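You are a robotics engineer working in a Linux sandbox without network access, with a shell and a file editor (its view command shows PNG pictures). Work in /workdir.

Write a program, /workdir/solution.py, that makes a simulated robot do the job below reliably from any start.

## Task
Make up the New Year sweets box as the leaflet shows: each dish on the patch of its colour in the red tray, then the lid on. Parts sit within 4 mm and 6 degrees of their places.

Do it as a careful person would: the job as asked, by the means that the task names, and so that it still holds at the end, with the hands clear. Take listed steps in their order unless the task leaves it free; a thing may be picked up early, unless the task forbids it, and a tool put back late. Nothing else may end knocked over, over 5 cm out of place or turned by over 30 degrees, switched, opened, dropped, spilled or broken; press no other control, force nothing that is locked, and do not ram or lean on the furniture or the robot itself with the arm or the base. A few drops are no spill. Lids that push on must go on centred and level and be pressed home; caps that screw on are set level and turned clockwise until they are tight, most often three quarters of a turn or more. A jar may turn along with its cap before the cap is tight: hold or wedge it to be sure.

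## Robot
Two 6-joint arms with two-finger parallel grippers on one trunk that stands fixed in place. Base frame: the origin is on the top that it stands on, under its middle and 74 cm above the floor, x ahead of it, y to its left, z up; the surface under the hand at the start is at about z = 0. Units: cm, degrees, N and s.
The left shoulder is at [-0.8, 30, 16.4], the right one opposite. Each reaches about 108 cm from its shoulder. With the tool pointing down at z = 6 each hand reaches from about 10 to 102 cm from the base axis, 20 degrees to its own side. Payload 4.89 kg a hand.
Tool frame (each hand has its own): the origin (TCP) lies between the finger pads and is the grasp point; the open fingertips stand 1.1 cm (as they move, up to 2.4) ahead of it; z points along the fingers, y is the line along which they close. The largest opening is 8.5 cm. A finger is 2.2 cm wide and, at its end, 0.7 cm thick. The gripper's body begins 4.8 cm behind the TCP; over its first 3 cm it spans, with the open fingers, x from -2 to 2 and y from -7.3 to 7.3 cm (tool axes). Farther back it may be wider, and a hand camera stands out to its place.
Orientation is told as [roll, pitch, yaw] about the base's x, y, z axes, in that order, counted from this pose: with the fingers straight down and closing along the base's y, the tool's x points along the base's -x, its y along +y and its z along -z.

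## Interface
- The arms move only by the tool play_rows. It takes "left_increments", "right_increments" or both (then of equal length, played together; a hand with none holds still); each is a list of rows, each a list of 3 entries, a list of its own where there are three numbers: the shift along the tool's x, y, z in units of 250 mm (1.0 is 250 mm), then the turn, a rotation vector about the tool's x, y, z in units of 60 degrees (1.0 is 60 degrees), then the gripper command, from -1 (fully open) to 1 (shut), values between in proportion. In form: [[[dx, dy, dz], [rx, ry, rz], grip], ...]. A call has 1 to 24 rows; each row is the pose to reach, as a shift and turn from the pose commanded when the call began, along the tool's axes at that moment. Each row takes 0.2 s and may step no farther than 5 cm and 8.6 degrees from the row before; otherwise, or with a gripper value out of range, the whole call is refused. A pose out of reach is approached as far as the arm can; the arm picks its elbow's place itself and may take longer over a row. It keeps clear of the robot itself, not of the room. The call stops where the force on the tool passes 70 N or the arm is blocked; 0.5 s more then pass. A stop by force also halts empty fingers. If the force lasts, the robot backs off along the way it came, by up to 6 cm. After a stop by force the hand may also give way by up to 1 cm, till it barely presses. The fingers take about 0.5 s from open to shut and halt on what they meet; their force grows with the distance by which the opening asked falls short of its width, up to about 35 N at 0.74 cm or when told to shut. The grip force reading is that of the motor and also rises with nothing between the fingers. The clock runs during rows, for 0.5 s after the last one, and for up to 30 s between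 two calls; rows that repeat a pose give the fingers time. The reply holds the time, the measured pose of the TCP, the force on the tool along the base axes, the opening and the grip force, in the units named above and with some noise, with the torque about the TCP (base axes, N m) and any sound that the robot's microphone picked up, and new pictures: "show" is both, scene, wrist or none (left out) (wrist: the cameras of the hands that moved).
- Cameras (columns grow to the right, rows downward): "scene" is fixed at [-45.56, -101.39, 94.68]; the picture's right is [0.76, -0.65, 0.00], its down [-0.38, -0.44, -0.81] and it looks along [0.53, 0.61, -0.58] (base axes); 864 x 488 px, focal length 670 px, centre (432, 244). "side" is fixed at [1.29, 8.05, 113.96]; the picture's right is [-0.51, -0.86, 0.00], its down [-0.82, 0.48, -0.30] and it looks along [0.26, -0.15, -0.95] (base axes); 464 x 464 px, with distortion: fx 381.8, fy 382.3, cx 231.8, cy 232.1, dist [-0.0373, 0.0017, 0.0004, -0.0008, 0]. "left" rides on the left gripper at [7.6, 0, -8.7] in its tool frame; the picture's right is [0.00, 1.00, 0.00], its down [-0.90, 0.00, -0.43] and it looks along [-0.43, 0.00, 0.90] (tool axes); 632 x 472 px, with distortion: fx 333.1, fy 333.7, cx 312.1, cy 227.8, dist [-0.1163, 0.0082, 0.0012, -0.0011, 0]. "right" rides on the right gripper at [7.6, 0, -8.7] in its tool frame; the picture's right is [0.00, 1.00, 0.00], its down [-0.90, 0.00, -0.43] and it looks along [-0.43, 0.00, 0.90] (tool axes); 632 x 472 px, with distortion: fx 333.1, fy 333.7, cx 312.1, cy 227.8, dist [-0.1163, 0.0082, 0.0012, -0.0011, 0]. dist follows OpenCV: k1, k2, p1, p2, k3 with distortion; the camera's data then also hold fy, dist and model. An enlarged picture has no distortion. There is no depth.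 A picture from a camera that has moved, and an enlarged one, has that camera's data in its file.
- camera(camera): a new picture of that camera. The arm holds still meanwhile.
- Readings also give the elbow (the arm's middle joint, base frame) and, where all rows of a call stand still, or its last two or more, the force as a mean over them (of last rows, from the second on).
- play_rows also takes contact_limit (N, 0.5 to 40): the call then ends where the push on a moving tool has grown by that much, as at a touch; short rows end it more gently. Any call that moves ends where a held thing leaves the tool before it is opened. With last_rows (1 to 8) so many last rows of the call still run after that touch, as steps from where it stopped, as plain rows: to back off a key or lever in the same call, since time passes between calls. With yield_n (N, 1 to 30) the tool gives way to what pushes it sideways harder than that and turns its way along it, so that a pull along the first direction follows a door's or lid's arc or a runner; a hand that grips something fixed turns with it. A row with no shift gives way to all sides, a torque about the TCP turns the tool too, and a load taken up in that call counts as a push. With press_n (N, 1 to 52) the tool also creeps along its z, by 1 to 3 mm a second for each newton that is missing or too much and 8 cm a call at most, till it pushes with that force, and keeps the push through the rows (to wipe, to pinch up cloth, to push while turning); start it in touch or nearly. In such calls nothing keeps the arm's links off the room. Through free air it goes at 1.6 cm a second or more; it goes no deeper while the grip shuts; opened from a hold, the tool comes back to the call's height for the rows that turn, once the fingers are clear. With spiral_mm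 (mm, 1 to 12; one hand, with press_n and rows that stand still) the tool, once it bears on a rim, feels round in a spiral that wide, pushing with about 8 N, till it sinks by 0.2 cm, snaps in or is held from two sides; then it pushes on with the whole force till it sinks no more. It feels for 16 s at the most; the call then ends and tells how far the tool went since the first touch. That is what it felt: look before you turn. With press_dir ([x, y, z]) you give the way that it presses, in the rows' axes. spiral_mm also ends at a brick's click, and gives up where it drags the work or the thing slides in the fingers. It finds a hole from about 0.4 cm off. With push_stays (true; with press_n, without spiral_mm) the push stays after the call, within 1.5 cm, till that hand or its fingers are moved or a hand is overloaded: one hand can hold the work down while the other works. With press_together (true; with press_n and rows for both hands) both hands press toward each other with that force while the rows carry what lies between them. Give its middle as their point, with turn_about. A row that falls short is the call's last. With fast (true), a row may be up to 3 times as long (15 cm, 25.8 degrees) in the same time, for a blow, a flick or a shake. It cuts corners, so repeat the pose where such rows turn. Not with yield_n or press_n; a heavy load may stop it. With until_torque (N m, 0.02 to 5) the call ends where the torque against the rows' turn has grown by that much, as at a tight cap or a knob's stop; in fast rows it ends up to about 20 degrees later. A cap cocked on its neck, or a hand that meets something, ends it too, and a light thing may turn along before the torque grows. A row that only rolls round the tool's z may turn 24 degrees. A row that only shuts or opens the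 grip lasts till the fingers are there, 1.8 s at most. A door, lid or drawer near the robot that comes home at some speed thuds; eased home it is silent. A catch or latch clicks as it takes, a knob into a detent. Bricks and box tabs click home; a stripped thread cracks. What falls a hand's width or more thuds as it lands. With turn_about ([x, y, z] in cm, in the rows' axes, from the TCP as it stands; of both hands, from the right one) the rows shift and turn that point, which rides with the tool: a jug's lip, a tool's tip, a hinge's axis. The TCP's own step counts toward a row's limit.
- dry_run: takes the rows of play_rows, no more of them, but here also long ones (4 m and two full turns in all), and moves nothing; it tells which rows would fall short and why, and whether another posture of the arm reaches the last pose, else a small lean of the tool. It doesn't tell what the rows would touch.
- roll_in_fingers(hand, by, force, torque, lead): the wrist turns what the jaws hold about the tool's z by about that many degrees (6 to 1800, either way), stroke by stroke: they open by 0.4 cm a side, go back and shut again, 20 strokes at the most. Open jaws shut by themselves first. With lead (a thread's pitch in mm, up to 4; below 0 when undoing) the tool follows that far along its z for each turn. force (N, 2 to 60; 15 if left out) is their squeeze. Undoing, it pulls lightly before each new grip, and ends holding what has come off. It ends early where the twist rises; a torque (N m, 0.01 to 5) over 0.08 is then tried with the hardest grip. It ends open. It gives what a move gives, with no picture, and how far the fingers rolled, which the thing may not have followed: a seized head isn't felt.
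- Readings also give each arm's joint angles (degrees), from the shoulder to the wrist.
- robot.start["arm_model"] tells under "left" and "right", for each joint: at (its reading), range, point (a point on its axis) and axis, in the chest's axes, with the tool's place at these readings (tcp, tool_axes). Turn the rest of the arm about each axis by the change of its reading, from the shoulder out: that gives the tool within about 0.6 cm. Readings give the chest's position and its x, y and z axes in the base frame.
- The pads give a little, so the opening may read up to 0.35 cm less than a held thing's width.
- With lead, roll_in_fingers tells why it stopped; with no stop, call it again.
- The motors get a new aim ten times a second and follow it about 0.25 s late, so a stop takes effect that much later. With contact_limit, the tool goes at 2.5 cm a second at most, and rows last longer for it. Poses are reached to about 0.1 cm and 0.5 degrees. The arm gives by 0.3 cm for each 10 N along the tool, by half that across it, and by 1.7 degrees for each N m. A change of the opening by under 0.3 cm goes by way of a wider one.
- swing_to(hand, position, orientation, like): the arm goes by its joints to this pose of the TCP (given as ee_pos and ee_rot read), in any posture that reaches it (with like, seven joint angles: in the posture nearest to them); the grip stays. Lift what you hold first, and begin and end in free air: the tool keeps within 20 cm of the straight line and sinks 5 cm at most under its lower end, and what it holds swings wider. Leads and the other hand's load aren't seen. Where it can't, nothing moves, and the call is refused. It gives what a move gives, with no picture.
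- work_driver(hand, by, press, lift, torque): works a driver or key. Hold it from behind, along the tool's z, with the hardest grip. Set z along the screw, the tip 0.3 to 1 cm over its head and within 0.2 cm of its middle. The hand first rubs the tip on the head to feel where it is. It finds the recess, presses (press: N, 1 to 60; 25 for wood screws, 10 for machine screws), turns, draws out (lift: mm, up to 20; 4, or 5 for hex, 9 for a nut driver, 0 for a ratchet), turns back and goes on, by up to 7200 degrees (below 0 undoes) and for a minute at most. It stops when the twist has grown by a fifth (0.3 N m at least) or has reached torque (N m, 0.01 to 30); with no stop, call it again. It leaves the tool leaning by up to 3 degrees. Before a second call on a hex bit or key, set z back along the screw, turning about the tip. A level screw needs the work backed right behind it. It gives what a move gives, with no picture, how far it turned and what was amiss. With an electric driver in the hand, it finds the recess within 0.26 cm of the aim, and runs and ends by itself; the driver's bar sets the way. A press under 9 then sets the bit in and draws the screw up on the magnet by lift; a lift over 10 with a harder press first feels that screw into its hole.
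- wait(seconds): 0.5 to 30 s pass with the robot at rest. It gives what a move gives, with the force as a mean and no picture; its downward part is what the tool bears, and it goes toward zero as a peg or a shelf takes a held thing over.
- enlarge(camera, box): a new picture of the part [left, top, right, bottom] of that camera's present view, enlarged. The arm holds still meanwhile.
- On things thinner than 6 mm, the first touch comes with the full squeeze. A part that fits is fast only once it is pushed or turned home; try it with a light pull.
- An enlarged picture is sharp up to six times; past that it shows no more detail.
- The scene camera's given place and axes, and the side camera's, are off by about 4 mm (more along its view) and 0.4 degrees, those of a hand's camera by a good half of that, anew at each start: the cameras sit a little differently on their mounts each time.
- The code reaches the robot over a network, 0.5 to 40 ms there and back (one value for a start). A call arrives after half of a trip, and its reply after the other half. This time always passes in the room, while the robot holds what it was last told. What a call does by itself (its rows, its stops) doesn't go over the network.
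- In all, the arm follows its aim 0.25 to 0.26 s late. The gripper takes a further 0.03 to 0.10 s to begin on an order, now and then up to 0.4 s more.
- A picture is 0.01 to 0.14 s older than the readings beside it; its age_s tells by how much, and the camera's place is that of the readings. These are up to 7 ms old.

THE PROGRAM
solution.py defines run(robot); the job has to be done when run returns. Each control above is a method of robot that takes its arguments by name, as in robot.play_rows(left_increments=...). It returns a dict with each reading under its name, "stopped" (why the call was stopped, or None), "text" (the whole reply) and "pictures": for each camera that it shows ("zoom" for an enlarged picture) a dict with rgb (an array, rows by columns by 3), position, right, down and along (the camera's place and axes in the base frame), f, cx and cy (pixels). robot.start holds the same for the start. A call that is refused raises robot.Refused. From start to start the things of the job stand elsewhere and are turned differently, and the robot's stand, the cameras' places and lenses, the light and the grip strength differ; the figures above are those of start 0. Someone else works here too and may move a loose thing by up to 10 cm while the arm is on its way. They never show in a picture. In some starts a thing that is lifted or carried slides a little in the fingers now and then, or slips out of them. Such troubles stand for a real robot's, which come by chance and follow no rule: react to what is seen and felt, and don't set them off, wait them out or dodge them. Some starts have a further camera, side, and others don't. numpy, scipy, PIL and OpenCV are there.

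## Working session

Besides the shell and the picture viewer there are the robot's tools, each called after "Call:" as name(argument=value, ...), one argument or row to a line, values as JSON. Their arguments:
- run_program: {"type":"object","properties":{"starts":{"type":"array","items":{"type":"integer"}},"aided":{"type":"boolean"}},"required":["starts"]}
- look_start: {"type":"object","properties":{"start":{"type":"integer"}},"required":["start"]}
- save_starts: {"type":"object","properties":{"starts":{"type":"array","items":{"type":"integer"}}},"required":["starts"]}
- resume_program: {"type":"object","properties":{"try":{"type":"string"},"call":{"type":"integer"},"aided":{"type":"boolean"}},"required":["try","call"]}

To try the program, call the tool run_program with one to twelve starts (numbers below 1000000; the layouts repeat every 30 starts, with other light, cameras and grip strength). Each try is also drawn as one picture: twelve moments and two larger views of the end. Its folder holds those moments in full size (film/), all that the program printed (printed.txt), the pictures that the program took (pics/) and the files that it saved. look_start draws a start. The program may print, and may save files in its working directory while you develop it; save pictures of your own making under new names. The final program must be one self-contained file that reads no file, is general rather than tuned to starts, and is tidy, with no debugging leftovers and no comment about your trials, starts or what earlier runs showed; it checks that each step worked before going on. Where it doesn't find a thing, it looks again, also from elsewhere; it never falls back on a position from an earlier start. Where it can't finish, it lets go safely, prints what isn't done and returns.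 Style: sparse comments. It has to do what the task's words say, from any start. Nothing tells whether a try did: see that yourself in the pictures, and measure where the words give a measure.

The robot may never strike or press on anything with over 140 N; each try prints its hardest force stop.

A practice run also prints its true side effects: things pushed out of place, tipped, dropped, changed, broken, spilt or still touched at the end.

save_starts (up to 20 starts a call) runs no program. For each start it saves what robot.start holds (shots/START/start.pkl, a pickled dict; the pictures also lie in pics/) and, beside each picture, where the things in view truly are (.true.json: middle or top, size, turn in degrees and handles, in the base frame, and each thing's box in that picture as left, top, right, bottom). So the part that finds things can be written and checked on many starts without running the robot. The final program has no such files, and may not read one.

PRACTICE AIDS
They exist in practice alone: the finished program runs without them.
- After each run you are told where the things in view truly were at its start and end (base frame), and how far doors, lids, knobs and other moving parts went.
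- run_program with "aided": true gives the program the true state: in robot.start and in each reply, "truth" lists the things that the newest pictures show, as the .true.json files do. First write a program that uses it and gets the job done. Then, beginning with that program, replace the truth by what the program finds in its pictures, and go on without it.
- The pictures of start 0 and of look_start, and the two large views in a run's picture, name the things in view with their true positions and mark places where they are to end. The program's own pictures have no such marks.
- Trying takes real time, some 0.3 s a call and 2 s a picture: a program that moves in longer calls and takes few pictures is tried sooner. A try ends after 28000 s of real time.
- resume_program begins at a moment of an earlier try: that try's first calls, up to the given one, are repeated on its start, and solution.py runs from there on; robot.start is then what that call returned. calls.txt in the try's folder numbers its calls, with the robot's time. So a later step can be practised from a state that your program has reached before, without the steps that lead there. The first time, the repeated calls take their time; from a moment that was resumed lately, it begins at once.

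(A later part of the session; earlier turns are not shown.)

```bash
cd /workdir && cat src/4_job.py
```

```text
# ---------------------------------------------------------------- the job

HOVER, ROOM, PLAY, CARRY, LOW, GATE = 7.5, 0.35, 1.6, 5.7, 3.4, 7.5
MOST_LEAN, TRIES = 55, 14
# Places to look from, for the left hand: x, y, z, pitch, yaw.
STATIONS = ([(38, 31, 34, 0, 0), (34, 12, 34, 0, 0), (26, 12, 32, 30, 0), (36, 33, 32, 35, 0)],
            [(44, 40, 34, 0, 20), (50, 26, 36, 0, 0), (20, 12, 32, 30, 40), (32, 24, 32, 30, -40)])
# Looks at the tray: distance, yaw.
SIGHTS = ([(36, 0), (22, -70), (22, 0), (22, 70)], [(30, 40), (24, 110), (30, -40), (24, -110)],
          [(40, 20), (26, -20), (26, 90), (26, -90)])


def width_of(name):
    return 5.6 if name in PETALS else 2 * (CENTRE_R if name == "centre" else KNOB_R)


def approach_gap(name):
    return width_of(name) + (2.4 if name == "lid" else PLAY)


def grips_of(name):
    """Tool poses, in a part's frame, that take hold of it."""
    if name in PETALS:
        return np.array([shift(0.05, 0, 3.87) @ turn("z", yaw) @ DOWN for yaw in (90, -90)])
    height = 4.7 if name == "centre" else 7.6
    return np.array([shift(z=height) @ turn("z", yaw) @ DOWN for yaw in range(90, 450, 15)])


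def holds_of(name):
    """Tool poses, in a dish's frame, that get some hold on it from any side, and its width there."""
    jaws = [(turn("z", yaw), width_of(name)) for yaw in range(90, 450, 180 if name in PETALS else 15)]
    jaws += [(turn("x", roll), DISH_H) for roll in (90, -90)]
    for (across, width), side, depth in itertools.product(jaws, range(0, 360, 15), np.arange(0.3, -3.5, -0.5)):
        tips = shift(z=DISH_H / 2) @ across @ turn("y", side) @ shift(z=depth)
        pads = apply(tips, [(0, width / 2 - 0.4, -0.7), (0, 0.4 - width / 2, -0.7)])
        if to_thing(name, np.eye(4), pads).max() < 0 and tips[2, 0] > -0.35:
            yield tips @ shift(z=-tip_reach(width)), width


def top_of(name, pose):
    """Where to touch a part from above."""
    if name == "lid" or tilt_of(pose) < 15:
        return apply(pose, [0.3 * (name in PETALS), 0, KNOB_Z if name == "lid" else DISH_H])
    rims = part_balls(name, pose)[:, :3]
    return rims[rims[:, 2] > rims[:, 2].max() - 0.7].mean(0) + [0, 0, 0.6]


def attitudes(leans, headings=range(0, 360, 30)):
    """Tool orientations and how far each is from the plain upright one."""
    poses, costs = [], []
    for lean in leans:
        for heading in np.radians(headings if lean else [0]):
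            tipped = twist([0, 0, 0, -lean * np.sin(heading), lean * np.cos(heading), 0])
            for yaw in range(-150, 180, 30):
                poses.append(tipped @ turn("z", yaw) @ DOWN)
                costs.append(lean + abs(yaw) / 5)
    return np.array(poses), np.array(costs)


def lowest_tip(attitude):
    """The point of the shut fingers that touches down first, in the tool frame."""
    corners = np.array([(x, y, tip_reach(0)) for x in (-1.0, 1.0) for y in (-0.6, 0.6)])
    heights = apply(attitude, corners)[:, 2]
    return corners[heights < heights.min() + 0.1].mean(0)


class Job:
    def __init__(self, robot):
        readings = dict(robot.start)
        self.arms = [Arm(robot, readings, name) for name in ("left", "right")]
        self.arms[0].other, self.arms[1].other = self.arms[1], self.arms[0]
        self.things = {"corner": shift(*np.max([arm.extent() for arm in self.arms], axis=0))}
        self.seen_from = {}
        self.done = set()

    def without(self, name):
        return {key: pose for key, pose in self.things.items() if key != name}

    def seat(self, name, like):
        """Where a part belongs; a round one keeps the turn that it has."""
        seat = self.things["tray"] @ cell_of(name)
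        return seat if name in PETALS else shift(*seat[:3, 3]) @ turn("z", yaw_of(like))

    def seated(self, name):
        pose = self.things[name]
        distance, angle = apart(pose, self.seat(name, pose))
        return distance < (1.0 if name == "lid" else 0.36) and angle < 4.5 and not askew(name, pose, self.things)

    def plain(self, name):
        """Whether a part stands level and clear of all else, so that one view tells its pose."""
        foot = foot_of(name, self.things[name]) + [0, 0, 0.35]
        clear = all(to_thing(key, at, foot).min() > -0.3 for key, at in self.without(name).items() if key in RADII)
        return clear and not askew(name, self.things[name], self.things)

    # ------------------------------------------------------------ getting about

    def park(self, arm):
        if apart(arm.pose, arm.rest)[0] > 2 and not arm.travel(arm.rest, self.things):
            raise Failed(f"the {arm.name} arm finds no way back")

    def go(self, arm, goal, level=12.0, then=()):
        """Takes the hand and its load to the goal, if there is a way."""
        self.park(arm.other)
        return arm.travel(goal, self.without(arm.holds), level, then)

    def arms_for(self, name):
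        """Both arms, the handier one for a thing first."""
        y = self.things[name][1, 3] if name in self.things else 0
        return sorted(self.arms, key=lambda arm: -arm.side * y - 8 * (apart(arm.pose, arm.rest)[0] > 2))

    # ------------------------------------------------------------ looking

    def follow_tray(self, view):
        """Keeps up with the tray, which slides when it is pushed; tells whether the view shows it."""
        pose, merit = None, 0
        if "tray" in self.things:
            pose, merit = refine("tray", [view], self.things["tray"], [0.3, 0.3, 0, 0, 0, 0.7], self.things)
        if merit < 1:
            pose = find("tray", view, self.things)
        if pose is not None:
            self.things = with_tray_at(pose, self.things)
        return pose is not None

    def note(self, view, target=None):
        """Brings the things that a view shows up to date; tells whether it shows the target."""
        found = self.follow_tray(view) and target == "tray"
        for name in ORDER:
            pose = find(name, view, self.things, closely=name == target)
            if pose is None:
                continue
            known, distance = self.things.get(name), np.linalg.norm(pose[:3, 3] - view.eye)
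            if known is not None and name in ROUND:
                pose = turned_like(pose, known)
            closer = name not in self.done and distance < self.seen_from.get(name, np.inf) + 3
            if name == target or known is None or closer or apart(known, pose)[0] > 1.5:
                self.things[name], self.seen_from[name] = pose, distance
            found = found or name == target
        return found

    def tour(self, arms):
        """Views from a round of places high over the table."""
        for stations, arm in itertools.product(STATIONS, arms):
            for x, y, z, pitch, yaw in stations:
                goal = shift(x, y * arm.side, z) @ turn("yz", (pitch, yaw * arm.side)) @ DOWN
                if self.go(arm, goal, level=32.0):
                    yield arm.look()

    def survey(self):
        """Finds the tray, the parts, the leaflet and the table's far corner; returns the views."""
        views = []
        for view in self.tour(self.arms):
            views.append(view)
            self.note(view)
            self.things["corner"] = shift(*np.maximum(self.things["corner"][:2, 3], table_corner(view)))
            if len(views) >= 7:
                leaflet, score = find_leaflet(views)
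                if score > 0.8:
                    self.things["leaflet"] = leaflet
                if self.things.keys() >= {"tray", "leaflet", *ORDER}:
                    break
        for name in ("tray", "leaflet"):
            if name not in self.things:
                raise Failed(f"the {name} was not found")
        return views

    def calibrate(self, views):
        """Finds how the hands' cameras sit, and just where the tray is, from several sides."""
        for sights in SIGHTS:
            for arm in self.arms_for("tray"):
                for distance, yaw in sights:
                    aim = CAMERA_AT + distance * CAMERA_RAY
                    goal = shift(*self.things["tray"][:3, 3]) @ turn("z", yaw * arm.side) @ DOWN @ shift(*-aim)
                    if self.go(arm, goal):
                        views.append(arm.look())
                        self.note(views[-1])
            fits = [(view, find("tray", view, self.things)) for view in views]
            views = [view for view, pose in fits if pose is not None and apart(pose, self.things["tray"])[0] < 1.5]
            if all(sum(view.hand == arm.name for view in views) >= 4 for arm in self.arms):
                mounts, tray, merit = fit_mounts(views, self.things["tray"])
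                if merit > 0.35:
                    self.things["tray"] = tray
                    for arm in self.arms:
                        arm.mount = mounts[arm.name]
                    return
        raise Failed("the tray could not be measured")

    def viewpoints(self, arm, name, distance, poses, costs):
        """Tool poses with a clear sight of the thing, the plainest first, each from another side."""
        ray = CAMERA_AT + np.outer(np.linspace(0.2, 1, 9) * (distance + 6 * (name == "tray")), CAMERA_RAY)
        poses = shift(*self.things[name][:3, 3] + [0, 0, 2.0]) @ poses @ shift(*-ray[-1])
        sight = np.c_[ray, np.linspace(1, 4.5, 9)][:-3]
        room = arm.clearance(poses, self.without(name), load=sight)
        chosen = []
        for i in np.argsort(costs):
            if room[i] > 0.8 and all(apart(poses[i], pose)[1] > 55 for pose in chosen):
                chosen.append(poses[i])
        return chosen

    def views_of(self, name):
        """Views of a thing from above, by either hand."""
        for arm in self.arms_for(name):
            near, far = (self.viewpoints(arm, name, distance, *attitudes((0, 15, 30, 45))) for distance in (24, 36))
            for goal in near[:1] + far[:1] + near[1:3]:
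                if self.go(arm, goal):
                    yield arm.look()

    def views_round(self, name, every=60):
        """Slanted views of a thing from all round."""
        for heading in range(-150, 180, every):
            for arm in self.arms_for(name):
                if any(self.go(arm, goal) for goal in self.viewpoints(arm, name, 26, *attitudes([45], [heading]))[:2]):
                    yield arm.look()
                    break

    def study(self, name):
        """Has a close look at a part, from all round unless it stands plainly; tells whether it was seen."""
        views = []
        for view in itertools.islice(self.views_of(name), 4):
            views.append(view)
            if self.note(view, name):
                if self.seen_from[name] > 32:
                    any(self.note(view, name) for view in itertools.islice(self.views_of(name), 1))
                if self.plain(name):
                    return True
                break
        views += self.views_round(name)
        pose = find_askew(name, views, self.things[name][:3, 3], self.without(name)) if views else None
        if pose is not None:
            self.things[name] = pose
        return pose is not None

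    def inspect(self, name):
        """Finds how a part lies, searching the table if it has gone."""
        if name in self.things and self.study(name):
            return
        if not (any(self.note(view, name) for view in self.tour(self.arms_for(name))) and self.study(name)):
            self.things.pop(name, None)
            raise Failed(f"the {name} part was not found")

    def confirm(self, arm, name, within):
        """Looks again at a part that stands plainly, from elsewhere if need be; returns its pose if it has stayed."""
        before, here = self.things[name], arm.pose
        if not self.plain(name):
            return before
        seen = self.note(arm.look(), name)
        if not seen:
            self.inspect(name)
        distance, angle = apart(before, self.things[name])
        if distance > within or angle > 8 * within:
            raise Failed(f"the {name} part is not where it had been seen")
        if not (seen or self.go(arm, here)):
            raise Failed(f"no way back to the {name} part")
        return self.things[name]

    def review(self):
        """Looks the tray and its dishes over, unless the lid is in the way; one out of place counts as not done."""
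        if "lid" in self.things and apart(self.things["lid"], self.things["tray"])[0] < LID_R + PETAL_OUT:
            return
        for view in itertools.chain(self.views_of("tray"), self.tour(self.arms)):
            if self.note(view, "tray"):
                break
        else:
            raise Failed("the tray was not found")
        views = [view] + (list(self.views_round("tray", 120)) if self.done else [])
        for name in sorted(self.done):
            pose, merit = refine(name, views, self.things[name], freedom(name), self.things)
            self.things[name] = levelled(name, pose, self.things)
            if merit < 1 or not self.seated(name):
                self.done.remove(name)
                self.inspect(name)
                if self.seated(name):
                    self.done.add(name)

    # ------------------------------------------------------------ planning

    def grip_room(self, arm, name, pose):
        """For each grip on a part lying so: the room where it is taken and where it is set down."""
        others = self.without(name)
        taken, seat = pose @ grips_of(name), self.seat(name, pose) @ grips_of(name)
        room = [arm.clearance(taken @ shift(z=-z), others, approach_gap(name)) for z in (0, 3, HOVER)]
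        loose = {key: at for key, at in others.items() if key not in self.done and key != "tray"}
        room += [arm.clearance(shift(z=z) @ seat, loose, width_of(name) + 0.8) for z in (0, HOVER)]
        return np.min(room, axis=0)

    def grip_plans(self, name):
        """The hands and grips that have room, the best first."""
        plans, pose = [], self.things[name]
        for rank, arm in enumerate(self.arms_for(name)):
            for grip, room in zip(grips_of(name), self.grip_room(arm, name, pose)):
                turned = sum(abs(yaw_of(T @ grip @ DOWN)) for T in (pose, self.seat(name, pose)))
                if room > ROOM * self.plain(name):
                    plans.append((turned / 180 + rank - min(room, 2.0), arm, grip))
        return [plan[1:] for plan in sorted(plans, key=lambda plan: plan[0])]

    def hold_plans(self, name):
        """The hands, tool poses and widths for lifting a dish out, those first that can set it down upright."""
        pose, others, plans = self.things[name], self.without(name), []
        for (rank, arm), (hold, width) in itertools.product(enumerate(self.arms_for(name)), holds_of(name)):
            lean, off_axis = 180 - tilt_of(pose @ hold), 180 - tilt_of(hold)
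            if lean < MOST_LEAN:
                room = arm.clearance([pose @ hold @ shift(z=-z) for z in (0, 3, HOVER)], others, width + PLAY).min()
                shallow = np.linalg.norm(hold[:3, 3] - [0, 0, DISH_H / 2])
                cost = lean / 40 + max(0, off_axis - MOST_LEAN) / 20 + shallow / 2 + rank - min(room, 1)
                if room > -0.1:
                    plans.append((cost, arm, pose @ hold, width))
        return [plan[1:] for plan in sorted(plans, key=lambda plan: plan[0])]

    def slide_goals(self, name):
        """Shifts after which the part lies level or can be gripped, the best first."""
        pose, others = self.things[name], self.without(name)
        if tilt_of(pose) > 3:
            downhill = pose[:3, 2] * [1, 1, 0] / np.hypot(*pose[:2, 2])
            return [downhill * (0.8 if apart(pose, self.seat(name, pose))[0] < 1.8 else 3.5)]
        edge = part_balls(name, pose)[:, :3]

        def free(step):
            points = edge + step
            room = [to_thing(key, at, points) for key, at in others.items()] + [to_mast(points)]
            room += [np.linalg.norm((points - arm.shoulder)[:, :2], axis=1) - 7.8 for arm in self.arms]
            return np.min(room) - 0.3

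        goals, need = [], min(1.0, free(0) - 0.1)
        for heading in np.radians(range(0, 360, 15)):
            direction = np.array([np.cos(heading), np.sin(heading), 0])
            for length in range(2, 26, 2):
                x, y, _ = pose[:3, 3] + length * direction
                room = free(length * direction)
                if room < need or x < min(8, pose[0, 3]) or x > 56 or abs(y) > max(46, abs(pose[1, 3])):
                    break
                arm = self.arms[int(y < 0)]
                room = min(room, self.grip_room(arm, name, shift(*length * direction) @ pose).max())
                if room > ROOM + 0.5 and length > 3:
                    goals.append((length / 4 - min(room, 2.5), length * direction))
                    if room > 2.5:
                        break
        return [step for _, step in sorted(goals, key=lambda goal: goal[0])]

    def slide_plans(self, name):
        """Ways to draw a part along by its top: the hand, its pose at the touch, the shift."""
        others = self.without(name)
        top = top_of(name, self.things[name])
        poses, costs = attitudes((0, 15, 25, 35, 45, 55))
        poses = np.array([shift(*top) @ T @ shift(*-lowest_tip(T)) for T in poses])
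        steps = self.slide_goals(name)[:8]
        for arm in self.arms_for(name):
            ends = [arm.clearance(T, others, 0.0) for T in (poses, poses @ shift(z=-HOVER))]
            for step in steps:
                along = [arm.clearance(shift(*step * t) @ poses, others, 0.0) for t in (0.3, 0.6, 1)]
                room = np.min(ends + along, axis=0)
                for i in np.argsort(costs / 20 - np.minimum(room, 1.5) * 2)[:2]:
                    if room[i] > 0:
                        yield arm, poses[i], step

    # ------------------------------------------------------------ handling

    def slide(self, name):
        """Draws a part that cannot be gripped to where it can, or off what it leans on."""
        for arm, touch, step in itertools.islice(self.slide_plans(name), 12):
            arm.grip(0.0)
            if self.go(arm, touch @ shift(z=-HOVER), then=[touch, shift(*step) @ touch]):
                break
        else:
            self.inspect(name)
            raise Failed(f"no way to get at the {name} part")
        before = top_of(name, self.things[name])
        touch = shift(*top_of(name, self.confirm(arm, name, 1.2)) - before) @ touch
        slack = 0.6 + tilt_of(self.things[name]) / 40
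        arm.move(shift(z=slack + 0.4) @ touch)
        try:
            if not arm.feel(shift(z=-slack - 0.1) @ touch, 2.5) or abs(arm.pose[2, 3] - touch[2, 3]) > slack:
                raise Failed(f"the top of the {name} part was not felt")
            arm.press(4.0, step)
            self.things[name] = shift(*step) @ self.things[name]
        finally:
            arm.glide(shift(z=1.0) @ arm.pose)
            arm.glide(arm.pose @ shift(z=-HOVER))
        if not self.note(arm.look(), name):
            self.inspect(name)

    def close_on(self, arm, name, taken, width, within):
        """Lowers the fingers round the part and shuts them; draws back if they do not get it."""
        arm.feel(taken, 3.0)
        if apart(arm.pose, taken)[0] < within:
            arm.grip(0.0)
            if abs(arm.gap - width) < within:
                return
        self.let_go(arm)
        raise Failed(f"the fingers did not get round the {name} part")

    def pick(self, name):
        """Grips the part from above; returns the arm that holds it, or None if no grip is to be had."""
        for arm, grip in self.grip_plans(name)[:6]:
            arm.grip(approach_gap(name))
            taken = self.things[name] @ grip
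            if self.go(arm, taken @ shift(z=-HOVER), then=[taken]):
                break
        else:
            return None
        above = shift(z=grip[2, 3] - (KNOB_Z if name == "lid" else DISH_H) - tip_reach(arm.gap) - 0.6)
        near = self.confirm(arm, name, 1.5) @ grip @ above
        arm.move(near)
        try:
            taken = self.confirm(arm, name, 0.6) @ grip
            if arm.clearance([taken], self.without(name))[0] < 0:
                raise Failed(f"no room for the fingers at the {name} part")
        except Failed:
            if apart(arm.pose, near)[0] < 1:
                self.let_go(arm)
            raise
        arm.settle(taken @ above, 0.15)
        self.close_on(arm, name, taken, width_of(name), 0.45)
        arm.holds, arm.held_at = name, np.linalg.inv(grip if name in PETALS else grips_of(name)[0])
        return arm

    def lift_out(self, name):
        """Takes a tipped dish by whatever hold there is and sets it on the table; tells whether there was one."""
        for arm, taken, width in self.hold_plans(name)[:24:2]:
            arm.grip(width + PLAY)
            if self.go(arm, taken @ shift(z=-HOVER), then=[taken]):
                break
        else:
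            return False
        arm.settle(taken @ shift(z=-HOVER), 0.15)
        self.close_on(arm, name, taken, width, 0.8)
        arm.holds, arm.held_at = name, np.linalg.inv(arm.pose) @ self.things[name]
        arm.move(shift(z=1.2) @ arm.pose)
        self.recover(arm)
        return True

    def measure_hold(self, arm):
        """Checks that the part is still held and measures how; tells whether the tray has kept its place."""
        name, tray = arm.holds, self.things["tray"]
        if abs(arm.gap - width_of(name)) > 0.6:
            raise Failed(f"the {name} part has slipped in the fingers")
        view = arm.look()
        pose = fit_held(name, view, arm.load, self.things)
        if pose is not None:
            arm.held_at = np.linalg.inv(arm.pose) @ pose
        self.things[name] = arm.load
        self.follow_tray(view)
        distance, angle = apart(tray, self.things["tray"])
        return distance < 0.8 and angle < 5

    def let_go(self, arm):
        arm.holds = None
        if arm.gap > 1.5:
            arm.grip(min(FULL_GAP, arm.gap + 0.8))
        arm.glide(arm.pose @ shift(z=-HOVER))

    def over_seat(self, arm, z, out=0.0):
        """The tool's pose with its load at a height over its place, or some way outside of it."""
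        return arm.tool_for(at_height(self.seat(arm.holds, arm.load), z) @ shift(out))

    def carry(self, arm, name):
        """Brings the part over its place; a petal comes in low, from outside, where that side is free."""
        ways = [[(CARRY, 0)]]
        if name in PETALS and np.linalg.norm((arm.pose - self.over_seat(arm, 0))[:2, 3]) > GATE / 2:
            ways.insert(0, [(CARRY, GATE), (LOW, GATE), (LOW, 0)])
        for way in ways:
            first, *rest = (self.over_seat(arm, *stop) for stop in way)
            if rest and arm.clearance(arm.sample([first, rest[0], self.over_seat(arm, LOW, 3)], 3),
                                      self.without(name), load=part_balls(name, arm.held_at)).min() < 0.5:
                continue
            if self.go(arm, first, level=first[2, 3], then=rest + [self.over_seat(arm, FLOOR_Z)]):
                return all(self.measure_hold(arm) and not arm.feel(self.over_seat(arm, *stop), 4.0)
                           for stop in way[1:])
        raise Failed(f"no way to the tray with the {name} part")

    def insert(self, arm, name, grope):
        """Lowers the part into its snug place and presses it home; tells whether it went down."""
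        def height():
            return arm.load[2, 3]

        def bottom():
            """The fingers that hold the centre dish have to stay above the petals."""
            tips = arm.pose[2, 3] - height() - tip_reach(arm.gap)
            return FLOOR_Z + max(0.0, DISH_H + 0.08 - tips) * (name == "centre")

        if not self.measure_hold(arm):
            return False
        if height() > FLOOR_Z + DISH_H:
            arm.settle(self.over_seat(arm, height()), 0.1)
            if arm.feel(self.over_seat(arm, WALL_Z + 0.9), 3.0) or not self.measure_hold(arm):
                return False
        arm.settle(self.over_seat(arm, WALL_Z + 0.5), 0.06)
        arm.feel(self.over_seat(arm, bottom()), 3.0)
        if name != "centre":
            arm.ease_down(6.0)
            if grope and height() > WALL_Z - 0.4:
                arm.spiral()
            if name == "lid" and height() < WALL_Z - 0.4:
                arm.ease_down(14.0)
        if height() > bottom() + 0.2:
            self.measure_hold(arm)
        return height() < bottom() + 0.25

    def place(self, arm, name):
        arm.move(shift(z=1.2) @ arm.pose)
        for attempt in range(4):
            self.measure_hold(arm)
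            if self.carry(arm, name) and self.insert(arm, name, grope=attempt > 0):
                break
            arm.move(shift(z=max(0, CARRY - arm.load[2, 3])) @ arm.pose)
        else:
            raise Failed(f"the {name} part does not go down into its place")
        self.things[name] = at_height(arm.load, FLOOR_Z)
        self.let_go(arm)
        if not self.note(arm.look(), name):
            self.inspect(name)

    def put_down(self, arm):
        """Sets down what the hand still holds on the nearest free spot, as upright as the hand can lean."""
        name, load, back = arm.holds, arm.load, -arm.pose[:3, 2]
        up = apply(towards(back, load[:3, 2], MOST_LEAN), back)
        level = towards(up, [0, 0, 1]) @ shift(*-load[:3, 3]) @ load
        height = 0.4 - part_balls(name, level)[:, 2].min()
        steps = sorted(itertools.product(range(-24, 25, 3), range(-24, 25, 3), (0, 45, -45, 90, -90, 180)),
                       key=lambda step: np.hypot(*step[:2]) + abs(step[2]) / 6)
        spots = [shift(*load[:2, 3] + (x, y), height) @ turn("z", yaw) @ level for x, y, yaw in steps]
        spots = arm.tool_for(np.array([T for T in spots if 16 < T[0, 3] < 50 and abs(T[1, 3]) < 40]))
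        others, balls = self.without(name), part_balls(name, arm.held_at)
        free = spots[(arm.clearance(spots, others, load=balls) > 0.8)
                     & (arm.clearance(spots @ shift(z=-HOVER), others) > 0.3)]
        any(self.go(arm, shift(z=1.5) @ spot, level=spot[2, 3] + CARRY) for spot in free[:60:5])
        arm.feel(shift(z=-0.8 - part_balls(name, arm.load)[:, 2].min()) @ arm.pose, 3.0)

    def recover(self, arm):
        """Leaves the hand empty and the part at rest, and finds where that is."""
        name = arm.holds
        try:
            if arm.gap > 1.5:
                self.put_down(arm)
        except Failed as trouble:
            print(trouble)
            if arm.gap > 1.5:
                arm.feel(shift(z=-0.5 - arm.load[2, 3]) @ arm.pose, 3.0)
        finally:
            pose, others = arm.load, self.without(name)
            foot = apply(pose, outline(name, 0.0, 1.0, 0.5)[0])
            falls = [z for z in np.arange(0, pose[2, 3], 0.2)
                     if min(to_thing(key, at, foot - [0, 0, z]).min() for key, at in others.items()) < 0]
            self.things[name] = shift(z=-min(falls, default=pose[2, 3])) @ pose
            self.let_go(arm)
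        self.inspect(name)
        if self.plain(name):
            self.review()

    def advance(self, name):
        """Does the next thing that the part needs."""
        if name not in self.things or not self.plain(name):
            self.inspect(name)
        if name == "lid" or not self.seated(name):
            arm = self.pick(name) if name == "lid" or tilt_of(self.things[name]) < 20 else None
            if arm is None:
                if name == "lid" or self.plain(name) or not self.lift_out(name):
                    self.slide(name)
                return
            self.place(arm, name)
        if self.seated(name):
            self.done.add(name)
            if name == "centre":
                self.review()

    def work(self):
        for arm in self.arms:
            arm.move(at_height(arm.pose, max(35.0, arm.pose[2, 3])))
        try:
            self.calibrate(self.survey())
        except Failed as trouble:
            print(trouble)
            self.calibrate(self.survey())
        tries = collections.Counter()
        while self.left() and tries[self.left()[0]] < TRIES:
            name = self.left()[0]
            tries[name] += 1 if name in self.things else 5
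            try:
                for arm in self.arms:
                    if arm.holds:
                        self.recover(arm)
                self.advance(name)
            except Failed as trouble:
                print(trouble)

    def left(self):
        return [name for name in ORDER if name not in self.done]

    def finish(self):
        for arm in self.arms:
            if arm.holds:
                self.recover(arm)
        for arm in self.arms:
            self.park(arm)


def run(robot):
    job = Job(robot)
    for step in (job.work, job.finish):
        try:
            step()
        except (Failed, robot.Refused) as trouble:
            print(trouble)
    print("Not done: " + ", ".join(job.left()) if job.left() else "The sweets box is made up.")
```

```bash
cd /workdir && cat src/3_motion.py
```

```text
# ---------------------------------------------------------------- clearance

UPPER_ARM, FOREARM, SIDE_OFFSET, WRIST_LINK, WRIST_TO_TCP = 42.5, 39.2, 13.4, 10.0, 24.2
RADII = dict.fromkeys(PETALS, 4.3) | {"centre": CENTRE_R, "lid": LID_R, "tray": TRAY_R - 1}
WAYPOINTS = np.array([(x, y) for x in range(14, 47, 8) for y in range(-48, 49, 8)])


def hand_balls(gap):
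    """Balls (x, y, z, radius) that cover the hand and its camera, in the tool frame."""
    y, tip = gap / 2, tip_reach(gap)
    finger = np.array([(-0.6, y + 0.35, tip - 0.45, 0.5), (0.6, y + 0.35, tip - 0.45, 0.5),
                       (0, y + 0.5, tip - 2.1, 1.15), (0, y + 1.0, tip - 4.0, 1.5),
                       (0, 3.3 + gap / 4, -5.8, 2.0)])
    body = [(0, 0, -7.5, 3.2), (0, 0, -11, 4), (0, 0, -15, 4), (0, 0, -19.5, 4.3),
            (7.6, 0, -9.6, 2.4), (5, 0, -13, 2)]
    return np.vstack([finger, finger * [1, -1, 1, 1], body])


def part_balls(name, pose):
    heights = (0.3, 2.0, 3.5)
    points = np.vstack([outline(name, z, step=1.5, inward=0.3)[0] for z in heights])
    return np.c_[apply(pose, points), np.full(len(points), 0.3)]


def to_mast(points):
    """Distance to the camera mast that stands on the base frame's origin."""
    x, y, z = np.moveaxis(points, -1, 0)
    plate = to_solid(np.abs(x + 1.7) - 9.5, np.abs(y) - 3.0, np.abs(z - 9.5) - 1.7)
    foot = to_solid(np.hypot(x, y) - 4.8, z - 8.0)
    pole = to_segment(points, np.array([0, 0, 10.0]), np.array([-20, 0, 90.0])) - 4.5
    return np.minimum.reduce([plate, foot, pole]) - 0.5


class Links:
    """Where an arm's links are, elbow up, for a stack of tool poses."""

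    def __init__(self, arm, poses):
        shoulder, axis = arm.shoulder, poses[:, :3, 2]
        self.wrist = poses[:, :3, 3] - WRIST_TO_TCP * axis
        v = self.wrist - shoulder
        radius = np.maximum(np.hypot(v[:, 0], v[:, 1]), SIDE_OFFSET)
        heading = np.arctan2(v[:, 1], v[:, 0]) + arm.side * np.arcsin(SIDE_OFFSET / radius)
        ahead = np.stack([np.cos(heading), np.sin(heading), 0 * heading], 1)
        inward = arm.side * np.cross(ahead, [0, 0, 1])
        link = arm.side * np.cross(inward, axis)
        link /= np.linalg.norm(link, axis=1, keepdims=True)
        v = v - WRIST_LINK * link
        along = (v * ahead).sum(1)
        self.span = np.hypot(along, v[:, 2])
        bend = (UPPER_ARM ** 2 + self.span ** 2 - FOREARM ** 2) / (2 * UPPER_ARM * self.span)
        rise = (np.arctan2(v[:, 2], along) + np.arccos(np.clip(bend, -1, 1)))[:, None]
        elbow = shoulder + UPPER_ARM * (np.cos(rise) * ahead + np.sin(rise) * [0, 0, 1])
        knee = self.wrist - WRIST_LINK * link
        self.forearm = elbow, knee - SIDE_OFFSET * inward
        self.housing = shoulder + 0 * inward, shoulder + 15.8 * inward
        self.upper_arm = shoulder + 13.8 * inward, elbow + 13.8 * inward
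        joints = [self.wrist, knee, knee - 7 * inward, self.forearm[1], elbow, elbow + 7 * inward,
                  self.upper_arm[1]]
        tubes = [a + t * (b - a) for a, b in (self.forearm, self.upper_arm) for t in np.arange(1, 6) / 6]
        self.balls = np.stack(joints + tubes, 1)
        self.radii = np.r_[np.full(len(joints), 5.8), np.full(len(tubes), 5.0)]
        self.heading = np.degrees(heading)
        front = -poses[:, :3, 0]
        self.spin = np.degrees(np.arctan2((np.cross(front, link) * axis).sum(1), (front * link).sum(1)))


def exposure(places, things, radius):
    """For the way between each two places: a cost for how long a load hangs over other things."""
    ways = places[:, None, None] + (places - places[:, None])[:, :, None] * np.linspace(0, 1, 24)[:, None]
    over = sum((np.linalg.norm(ways - pose[:2, 3], axis=-1) < RADII[name] + radius) * (2 if name == "tray" else 5)
               for name, pose in things.items() if name in RADII)
    return np.mean(over, axis=-1) * cdist(places, places)


def cheapest(costs):
    """The nodes on the cheapest way from node 0 to node 1, if there is one."""
    remaining = np.where(np.arange(len(costs)) == 1, 0, np.inf)
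    for _ in range(6):
        remaining = np.minimum(remaining, (costs + remaining).min(1))
    way = [0] if np.isfinite(remaining[0]) else []
    while way and way[-1] != 1:
        way.append((costs[way[-1]] + remaining).argmin())
    return way


# ---------------------------------------------------------------- arms

class Arm:
    def __init__(self, robot, readings, name):
        self.robot, self.readings, self.name = robot, readings, name
        self.side = 1 if name == "left" else -1
        first_joint = robot.start["arm_model"][name]["point"][0]
        self.shoulder = np.add(readings["chest position"], first_joint)
        self.rest = shift(36, 27 * self.side, 58) @ DOWN
        self.opening = FULL_GAP
        self.mount = np.zeros(6)
        self.berth = 0.0
        self.other = None
        self.holds = None
        self.held_at = None

    @property
    def pose(self):
        position, angles = self.readings[self.name + "_ee_pos"], self.readings[self.name + "_ee_rot"]
        return shift(*position) @ turn("xyz", angles) @ DOWN

    @property
    def gap(self):
        return self.readings[self.name + "_finger_gap"]

    @property
    def load(self):
        """The pose of what the hand holds."""
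        return self.pose @ self.held_at

    def tool_for(self, load):
        return load @ np.linalg.inv(self.held_at)

    def extent(self):
        """How far ahead and to the left the room is known to be free, as the arm is there."""
        joints = np.vstack([Links(self, self.pose[None]).balls[0], self.shoulder + [0, 5.2, 0]])
        return joints[:, :2].max(0) + 3.0

    def look(self):
        picture = self.robot.camera(camera=self.name)["pictures"][self.name]
        return View(self.name, picture, self.pose, self.gap, self.mount)

    def rows(self, poses):
        back = np.linalg.inv(self.pose)
        grip = 1 - 2 * self.opening / FULL_GAP
        rows, last = [], np.zeros(3)
        for step in back @ np.array(poses):
            short = Rotation.from_matrix(step[:3, :3]).as_rotvec(degrees=True)
            last = short * (1 - 360 / np.linalg.norm(short)) if np.linalg.norm(short - last) > 180 else short
            rows.append([(step[:3, 3] / 25).tolist(), (last / 60).tolist(), grip])
        return {self.name + "_increments": rows}

    def play(self, poses, **options):
        """Runs the poses; tells why the call stopped, if it did."""
        try:
            reply = self.robot.play_rows(**self.rows(poses), **options)
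        except self.robot.Refused as refusal:
            raise Failed(f"the {self.name} arm's move was refused: {refusal}") from refusal
        self.readings.update(reply)
        if self.holds and self.gap < 1.5:
            raise Failed(f"the {self.holds} part has slipped from the fingers")
        return reply["stopped"]

    def grip(self, opening):
        if abs(opening - self.opening) > 0.01:
            self.opening = opening
            self.play([self.pose] * 2)

    def between(self, start, goal, fractions):
        """Poses on the straight way, turning the way that the last joint allows."""
        fractions = np.asarray(fractions, float)
        ends = np.array([start, goal])
        axes = np.cross([0, 0, -1], ends[:, :3, 2])
        sines = np.maximum(np.linalg.norm(axes, axis=1, keepdims=True), 1e-9)
        leans = axes / sines * np.arcsin(np.minimum(sines, 1))
        plumb = Rotation.from_rotvec(-leans).as_matrix() @ ends[:, :3, :3]
        yaws = np.degrees(np.arctan2(-plumb[:, 1, 0], -plumb[:, 0, 0]))
        links = Links(self, ends)
        rough = links.heading + links.spin
        yaws = rough + wrap(yaws - rough)

        def mix(pair):
            return pair[0] + np.multiply.outer(fractions, pair[1] - pair[0])

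        rotations = Rotation.from_rotvec(mix(leans)) * Rotation.from_euler("z", mix(yaws), degrees=True)
        poses = np.tile(np.eye(4), (len(fractions), 1, 1))
        poses[:, :3, :3] = rotations.as_matrix() @ DOWN[:3, :3]
        poses[:, :3, 3] = mix(ends[:, :3, 3])
        return poses

    def effort(self, start, goal):
        """Length of a leg, in rows at a calm pace."""
        poses = self.between(start, goal, np.linspace(0, 1, 4))
        angle = sum(apart(a, b)[1] for a, b in zip(poses, poses[1:]))
        return max(apart(start, goal)[0] / 2.8, angle / 5.0)

    def sample(self, stops, density):
        legs = [self.between(a, b, np.linspace(0, 1, 2 + int(density * self.effort(a, b)))[1:])
                for a, b in zip(stops, stops[1:])]
        return np.concatenate(legs)

    def glide(self, goal):
        """Goes straight to the goal, easing in and out; tells why it stopped, if it did."""
        start = self.pose
        effort = self.effort(start, goal)
        calls = int(effort / 23) + 1
        t = np.linspace(0, 1, max(3, int(effort / calls) + 1) + 1)[1:]
        for call in range(calls):
            poses = self.between(start, goal, (call + t * t * (3 - 2 * t)) / calls)
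            stopped = self.play(poses)
            if stopped:
                return stopped
            if apart(self.pose, poses[-1])[0] > 0.8:
                return "out of reach"
        return None

    def move(self, goal):
        """Goes to the goal; if a link meets something, backs off and gives things a wider berth from then on."""
        start = self.pose
        stopped = self.glide(goal)
        if stopped:
            if "blocked" in stopped:
                self.berth += 2.0
                self.glide(start)
            raise Failed(f"the {self.name} arm stopped: {stopped}")

    def settle(self, goal, within):
        """Goes to the goal and corrects what is left over."""
        self.move(goal)
        for _ in range(2):
            if apart(self.pose, goal)[0] > within:
                self.move(shift(*(goal - self.pose)[:3, 3]) @ self.pose)

    def feel(self, goal, limit):
        """Goes slowly to the goal; tells whether something was touched on the way."""
        start = self.pose
        count = int(np.clip(apart(start, goal)[0] / 0.3, 3, 24))
        return bool(self.play(self.between(start, goal, np.linspace(0, 1, count + 1)[1:]), contact_limit=limit))

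    def press(self, force, step=(0, 0, 0)):
        """Presses downward and, if a step is given, slides on by it."""
        start = self.pose
        t = np.r_[0, 0, 0, np.linspace(0, 1, int(np.clip(np.linalg.norm(step) * 2, 2, 20))), 1]
        poses = [shift(*np.multiply(step, k * k * (3 - 2 * k))) @ start for k in t]
        self.play(poses, press_n=force, press_dir=(-start[2, :3]).tolist())

    def ease_down(self, force):
        """Presses along the tool, giving way to the sides, till the hand sinks no more."""
        for _ in range(4):
            start = self.pose
            self.play([start] * 8, press_n=force, yield_n=1)
            if self.pose[2, 3] > start[2, 3] - 0.1:
                return

    def spiral(self):
        """Presses lightly and feels round for a way down."""
        self.play([self.pose] * 4, press_n=6, spiral_mm=4)

    def reaches(self, stops):
        poses = self.sample([self.pose] + list(stops), 0.2)
        if len(poses) > 24:
            poses = poses[np.linspace(0, len(poses) - 1, 24).round().astype(int)]
        try:
            return "fall short" not in self.robot.dry_run(**self.rows(poses))["text"]
        except self.robot.Refused:
            return False

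    def clearance(self, poses, things, gap=None, load=None, other=None):
        """Room to spare at each pose, towards the things, the robot and the joints' ends."""
        poses = np.asarray(poses)
        links = Links(self, poses)
        hand = hand_balls(self.gap if gap is None else gap)
        balls = hand if load is None else np.vstack([hand, load])
        points = np.einsum("nij,kj->nki", poses[:, :3, :3], balls[:, :3]) + poses[:, None, :3, 3]
        own = [to_segment(points, self.shoulder * [1, 1, 0], self.shoulder + [0, 0, 2]) - 7.6,
               to_segment(points, *(end[:, None] for end in links.housing)) - 6.4,
               to_segment(points, *(end[:, None] for end in links.upper_arm)) - 6.4]
        own = np.min(own, axis=0) - balls[:, 3] - np.where(np.arange(len(balls)) < len(hand), 2.4, 0.3)
        table = points[:, :len(hand), 2] - hand[:, 3]

        points = np.concatenate([points, links.balls], 1)
        radii = np.r_[balls[:, 3], links.radii + self.berth]
        other = (self.other.rest if other is None else other)[None]
        parked = Links(self.other, other)
        column = self.other.shoulder[None] * [1, 1, 0], self.other.shoulder[None] + [0, 0, 2]
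        hanging = parked.wrist, other[:, :3, 3]
        room = [to_mast(points)] + [to_thing(name, pose, points) for name, pose in things.items()]
        room += [to_segment(points, a[0], b[0]) - 9.0
                 for a, b in (column, parked.housing, parked.upper_arm, parked.forearm, hanging)]
        room = np.min(room, axis=0) - radii
        joints = [(links.span - 15.8) * 0.7, 80.5 - links.span, (171 - np.abs(links.spin)) / 4]
        return np.min([own.min(1), table.min(1), room.min(1)] + joints, axis=0)

    def routes(self, goal, things, level, load=None):
        """Clear ways to the goal that keep at the level or above, and a load off other things."""
        def room(poses):
            return self.clearance(poses, things, load=load, other=self.other.pose)

        ends = np.array([self.pose, goal])
        if room(ends)[1] < -0.3:
            return
        places = np.vstack([ends[:, :2, 3], WAYPOINTS])
        turns = self.between(*ends, [0, 1, 0.5])
        heights = level + np.array([0, 4, 12, 24])
        grid = np.array([(p, t, z) for p in range(len(places)) for t in range(3) for z in range(4)
                         if z != 1 or p < 2])
        place, turned, height = np.vstack([(0, 0, 0), (1, 1, 0), grid]).T
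        nodes = turns[turned]
        nodes[2:, :3, 3] = np.c_[places[place], heights[height]][2:]
        spare = room(nodes)
        keep = (spare > 0.15) | (np.arange(len(nodes)) < 2)
        nodes, spare, place, turned = nodes[keep], spare[keep], place[keep], turned[keep]

        points, angles = nodes[:, :3, 3], np.array([0, 0.3, 0.15])[turned] * apart(*ends)[1]
        costs = cdist(*[np.c_[points, angles]] * 2) + 8 + 3 * np.maximum(0, 1.5 - spare)
        if load is not None:
            offsets = apply(turns, [self.held_at[:3, 3]])[:, 0, :2] - turns[:, :2, 3]
            costs += 2 * (points[:, 2] - level).clip(0)
            costs += exposure(places + offsets.mean(0), things, RADII[self.holds])[np.ix_(place, place)]
        for k in (0, 1):
            if points[k, 2] < level - 0.3:
                # Low down, the way is straight up or down; only an empty hand may have to leave aslant.
                aside = (place != k) | (turned != k)
                costs[aside, k] = np.inf
                costs[k, aside] += 200 if load is None else np.inf

        for _ in range(150):
            way = cheapest(costs)
            if not way:
                return
            legs = list(zip(way, way[1:]))
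            for a, b in legs:
                poses = self.sample(nodes[[a, b]], 1.5)
                far = cdist(poses[:, :3, 3], points[:2]).min(1) > 7
                need = min(0.6, spare[a] - 0.15, spare[b] - 0.15)
                if (room(poses) < np.where(far, max(need, 0.0), need)).any():
                    costs[a, b] = np.inf
            if np.isfinite(costs[way[:-1], way[1:]]).all():
                yield [nodes[b] for a, b in legs if max(apart(nodes[a], nodes[b])) > 0.05]
                costs[max(legs, key=lambda leg: costs[leg])] = np.inf

    def travel(self, goal, things, level=12.0, then=()):
        """Goes to the goal if it and the poses after it are in reach; tells whether it went."""
        load = part_balls(self.holds, self.held_at) if self.holds else None
        for stops in itertools.islice(self.routes(goal, things, level, load), 3):
            if self.reaches((stops or [goal]) + list(then)):
                for stop in stops:
                    self.move(stop)
                return True
        return False
```

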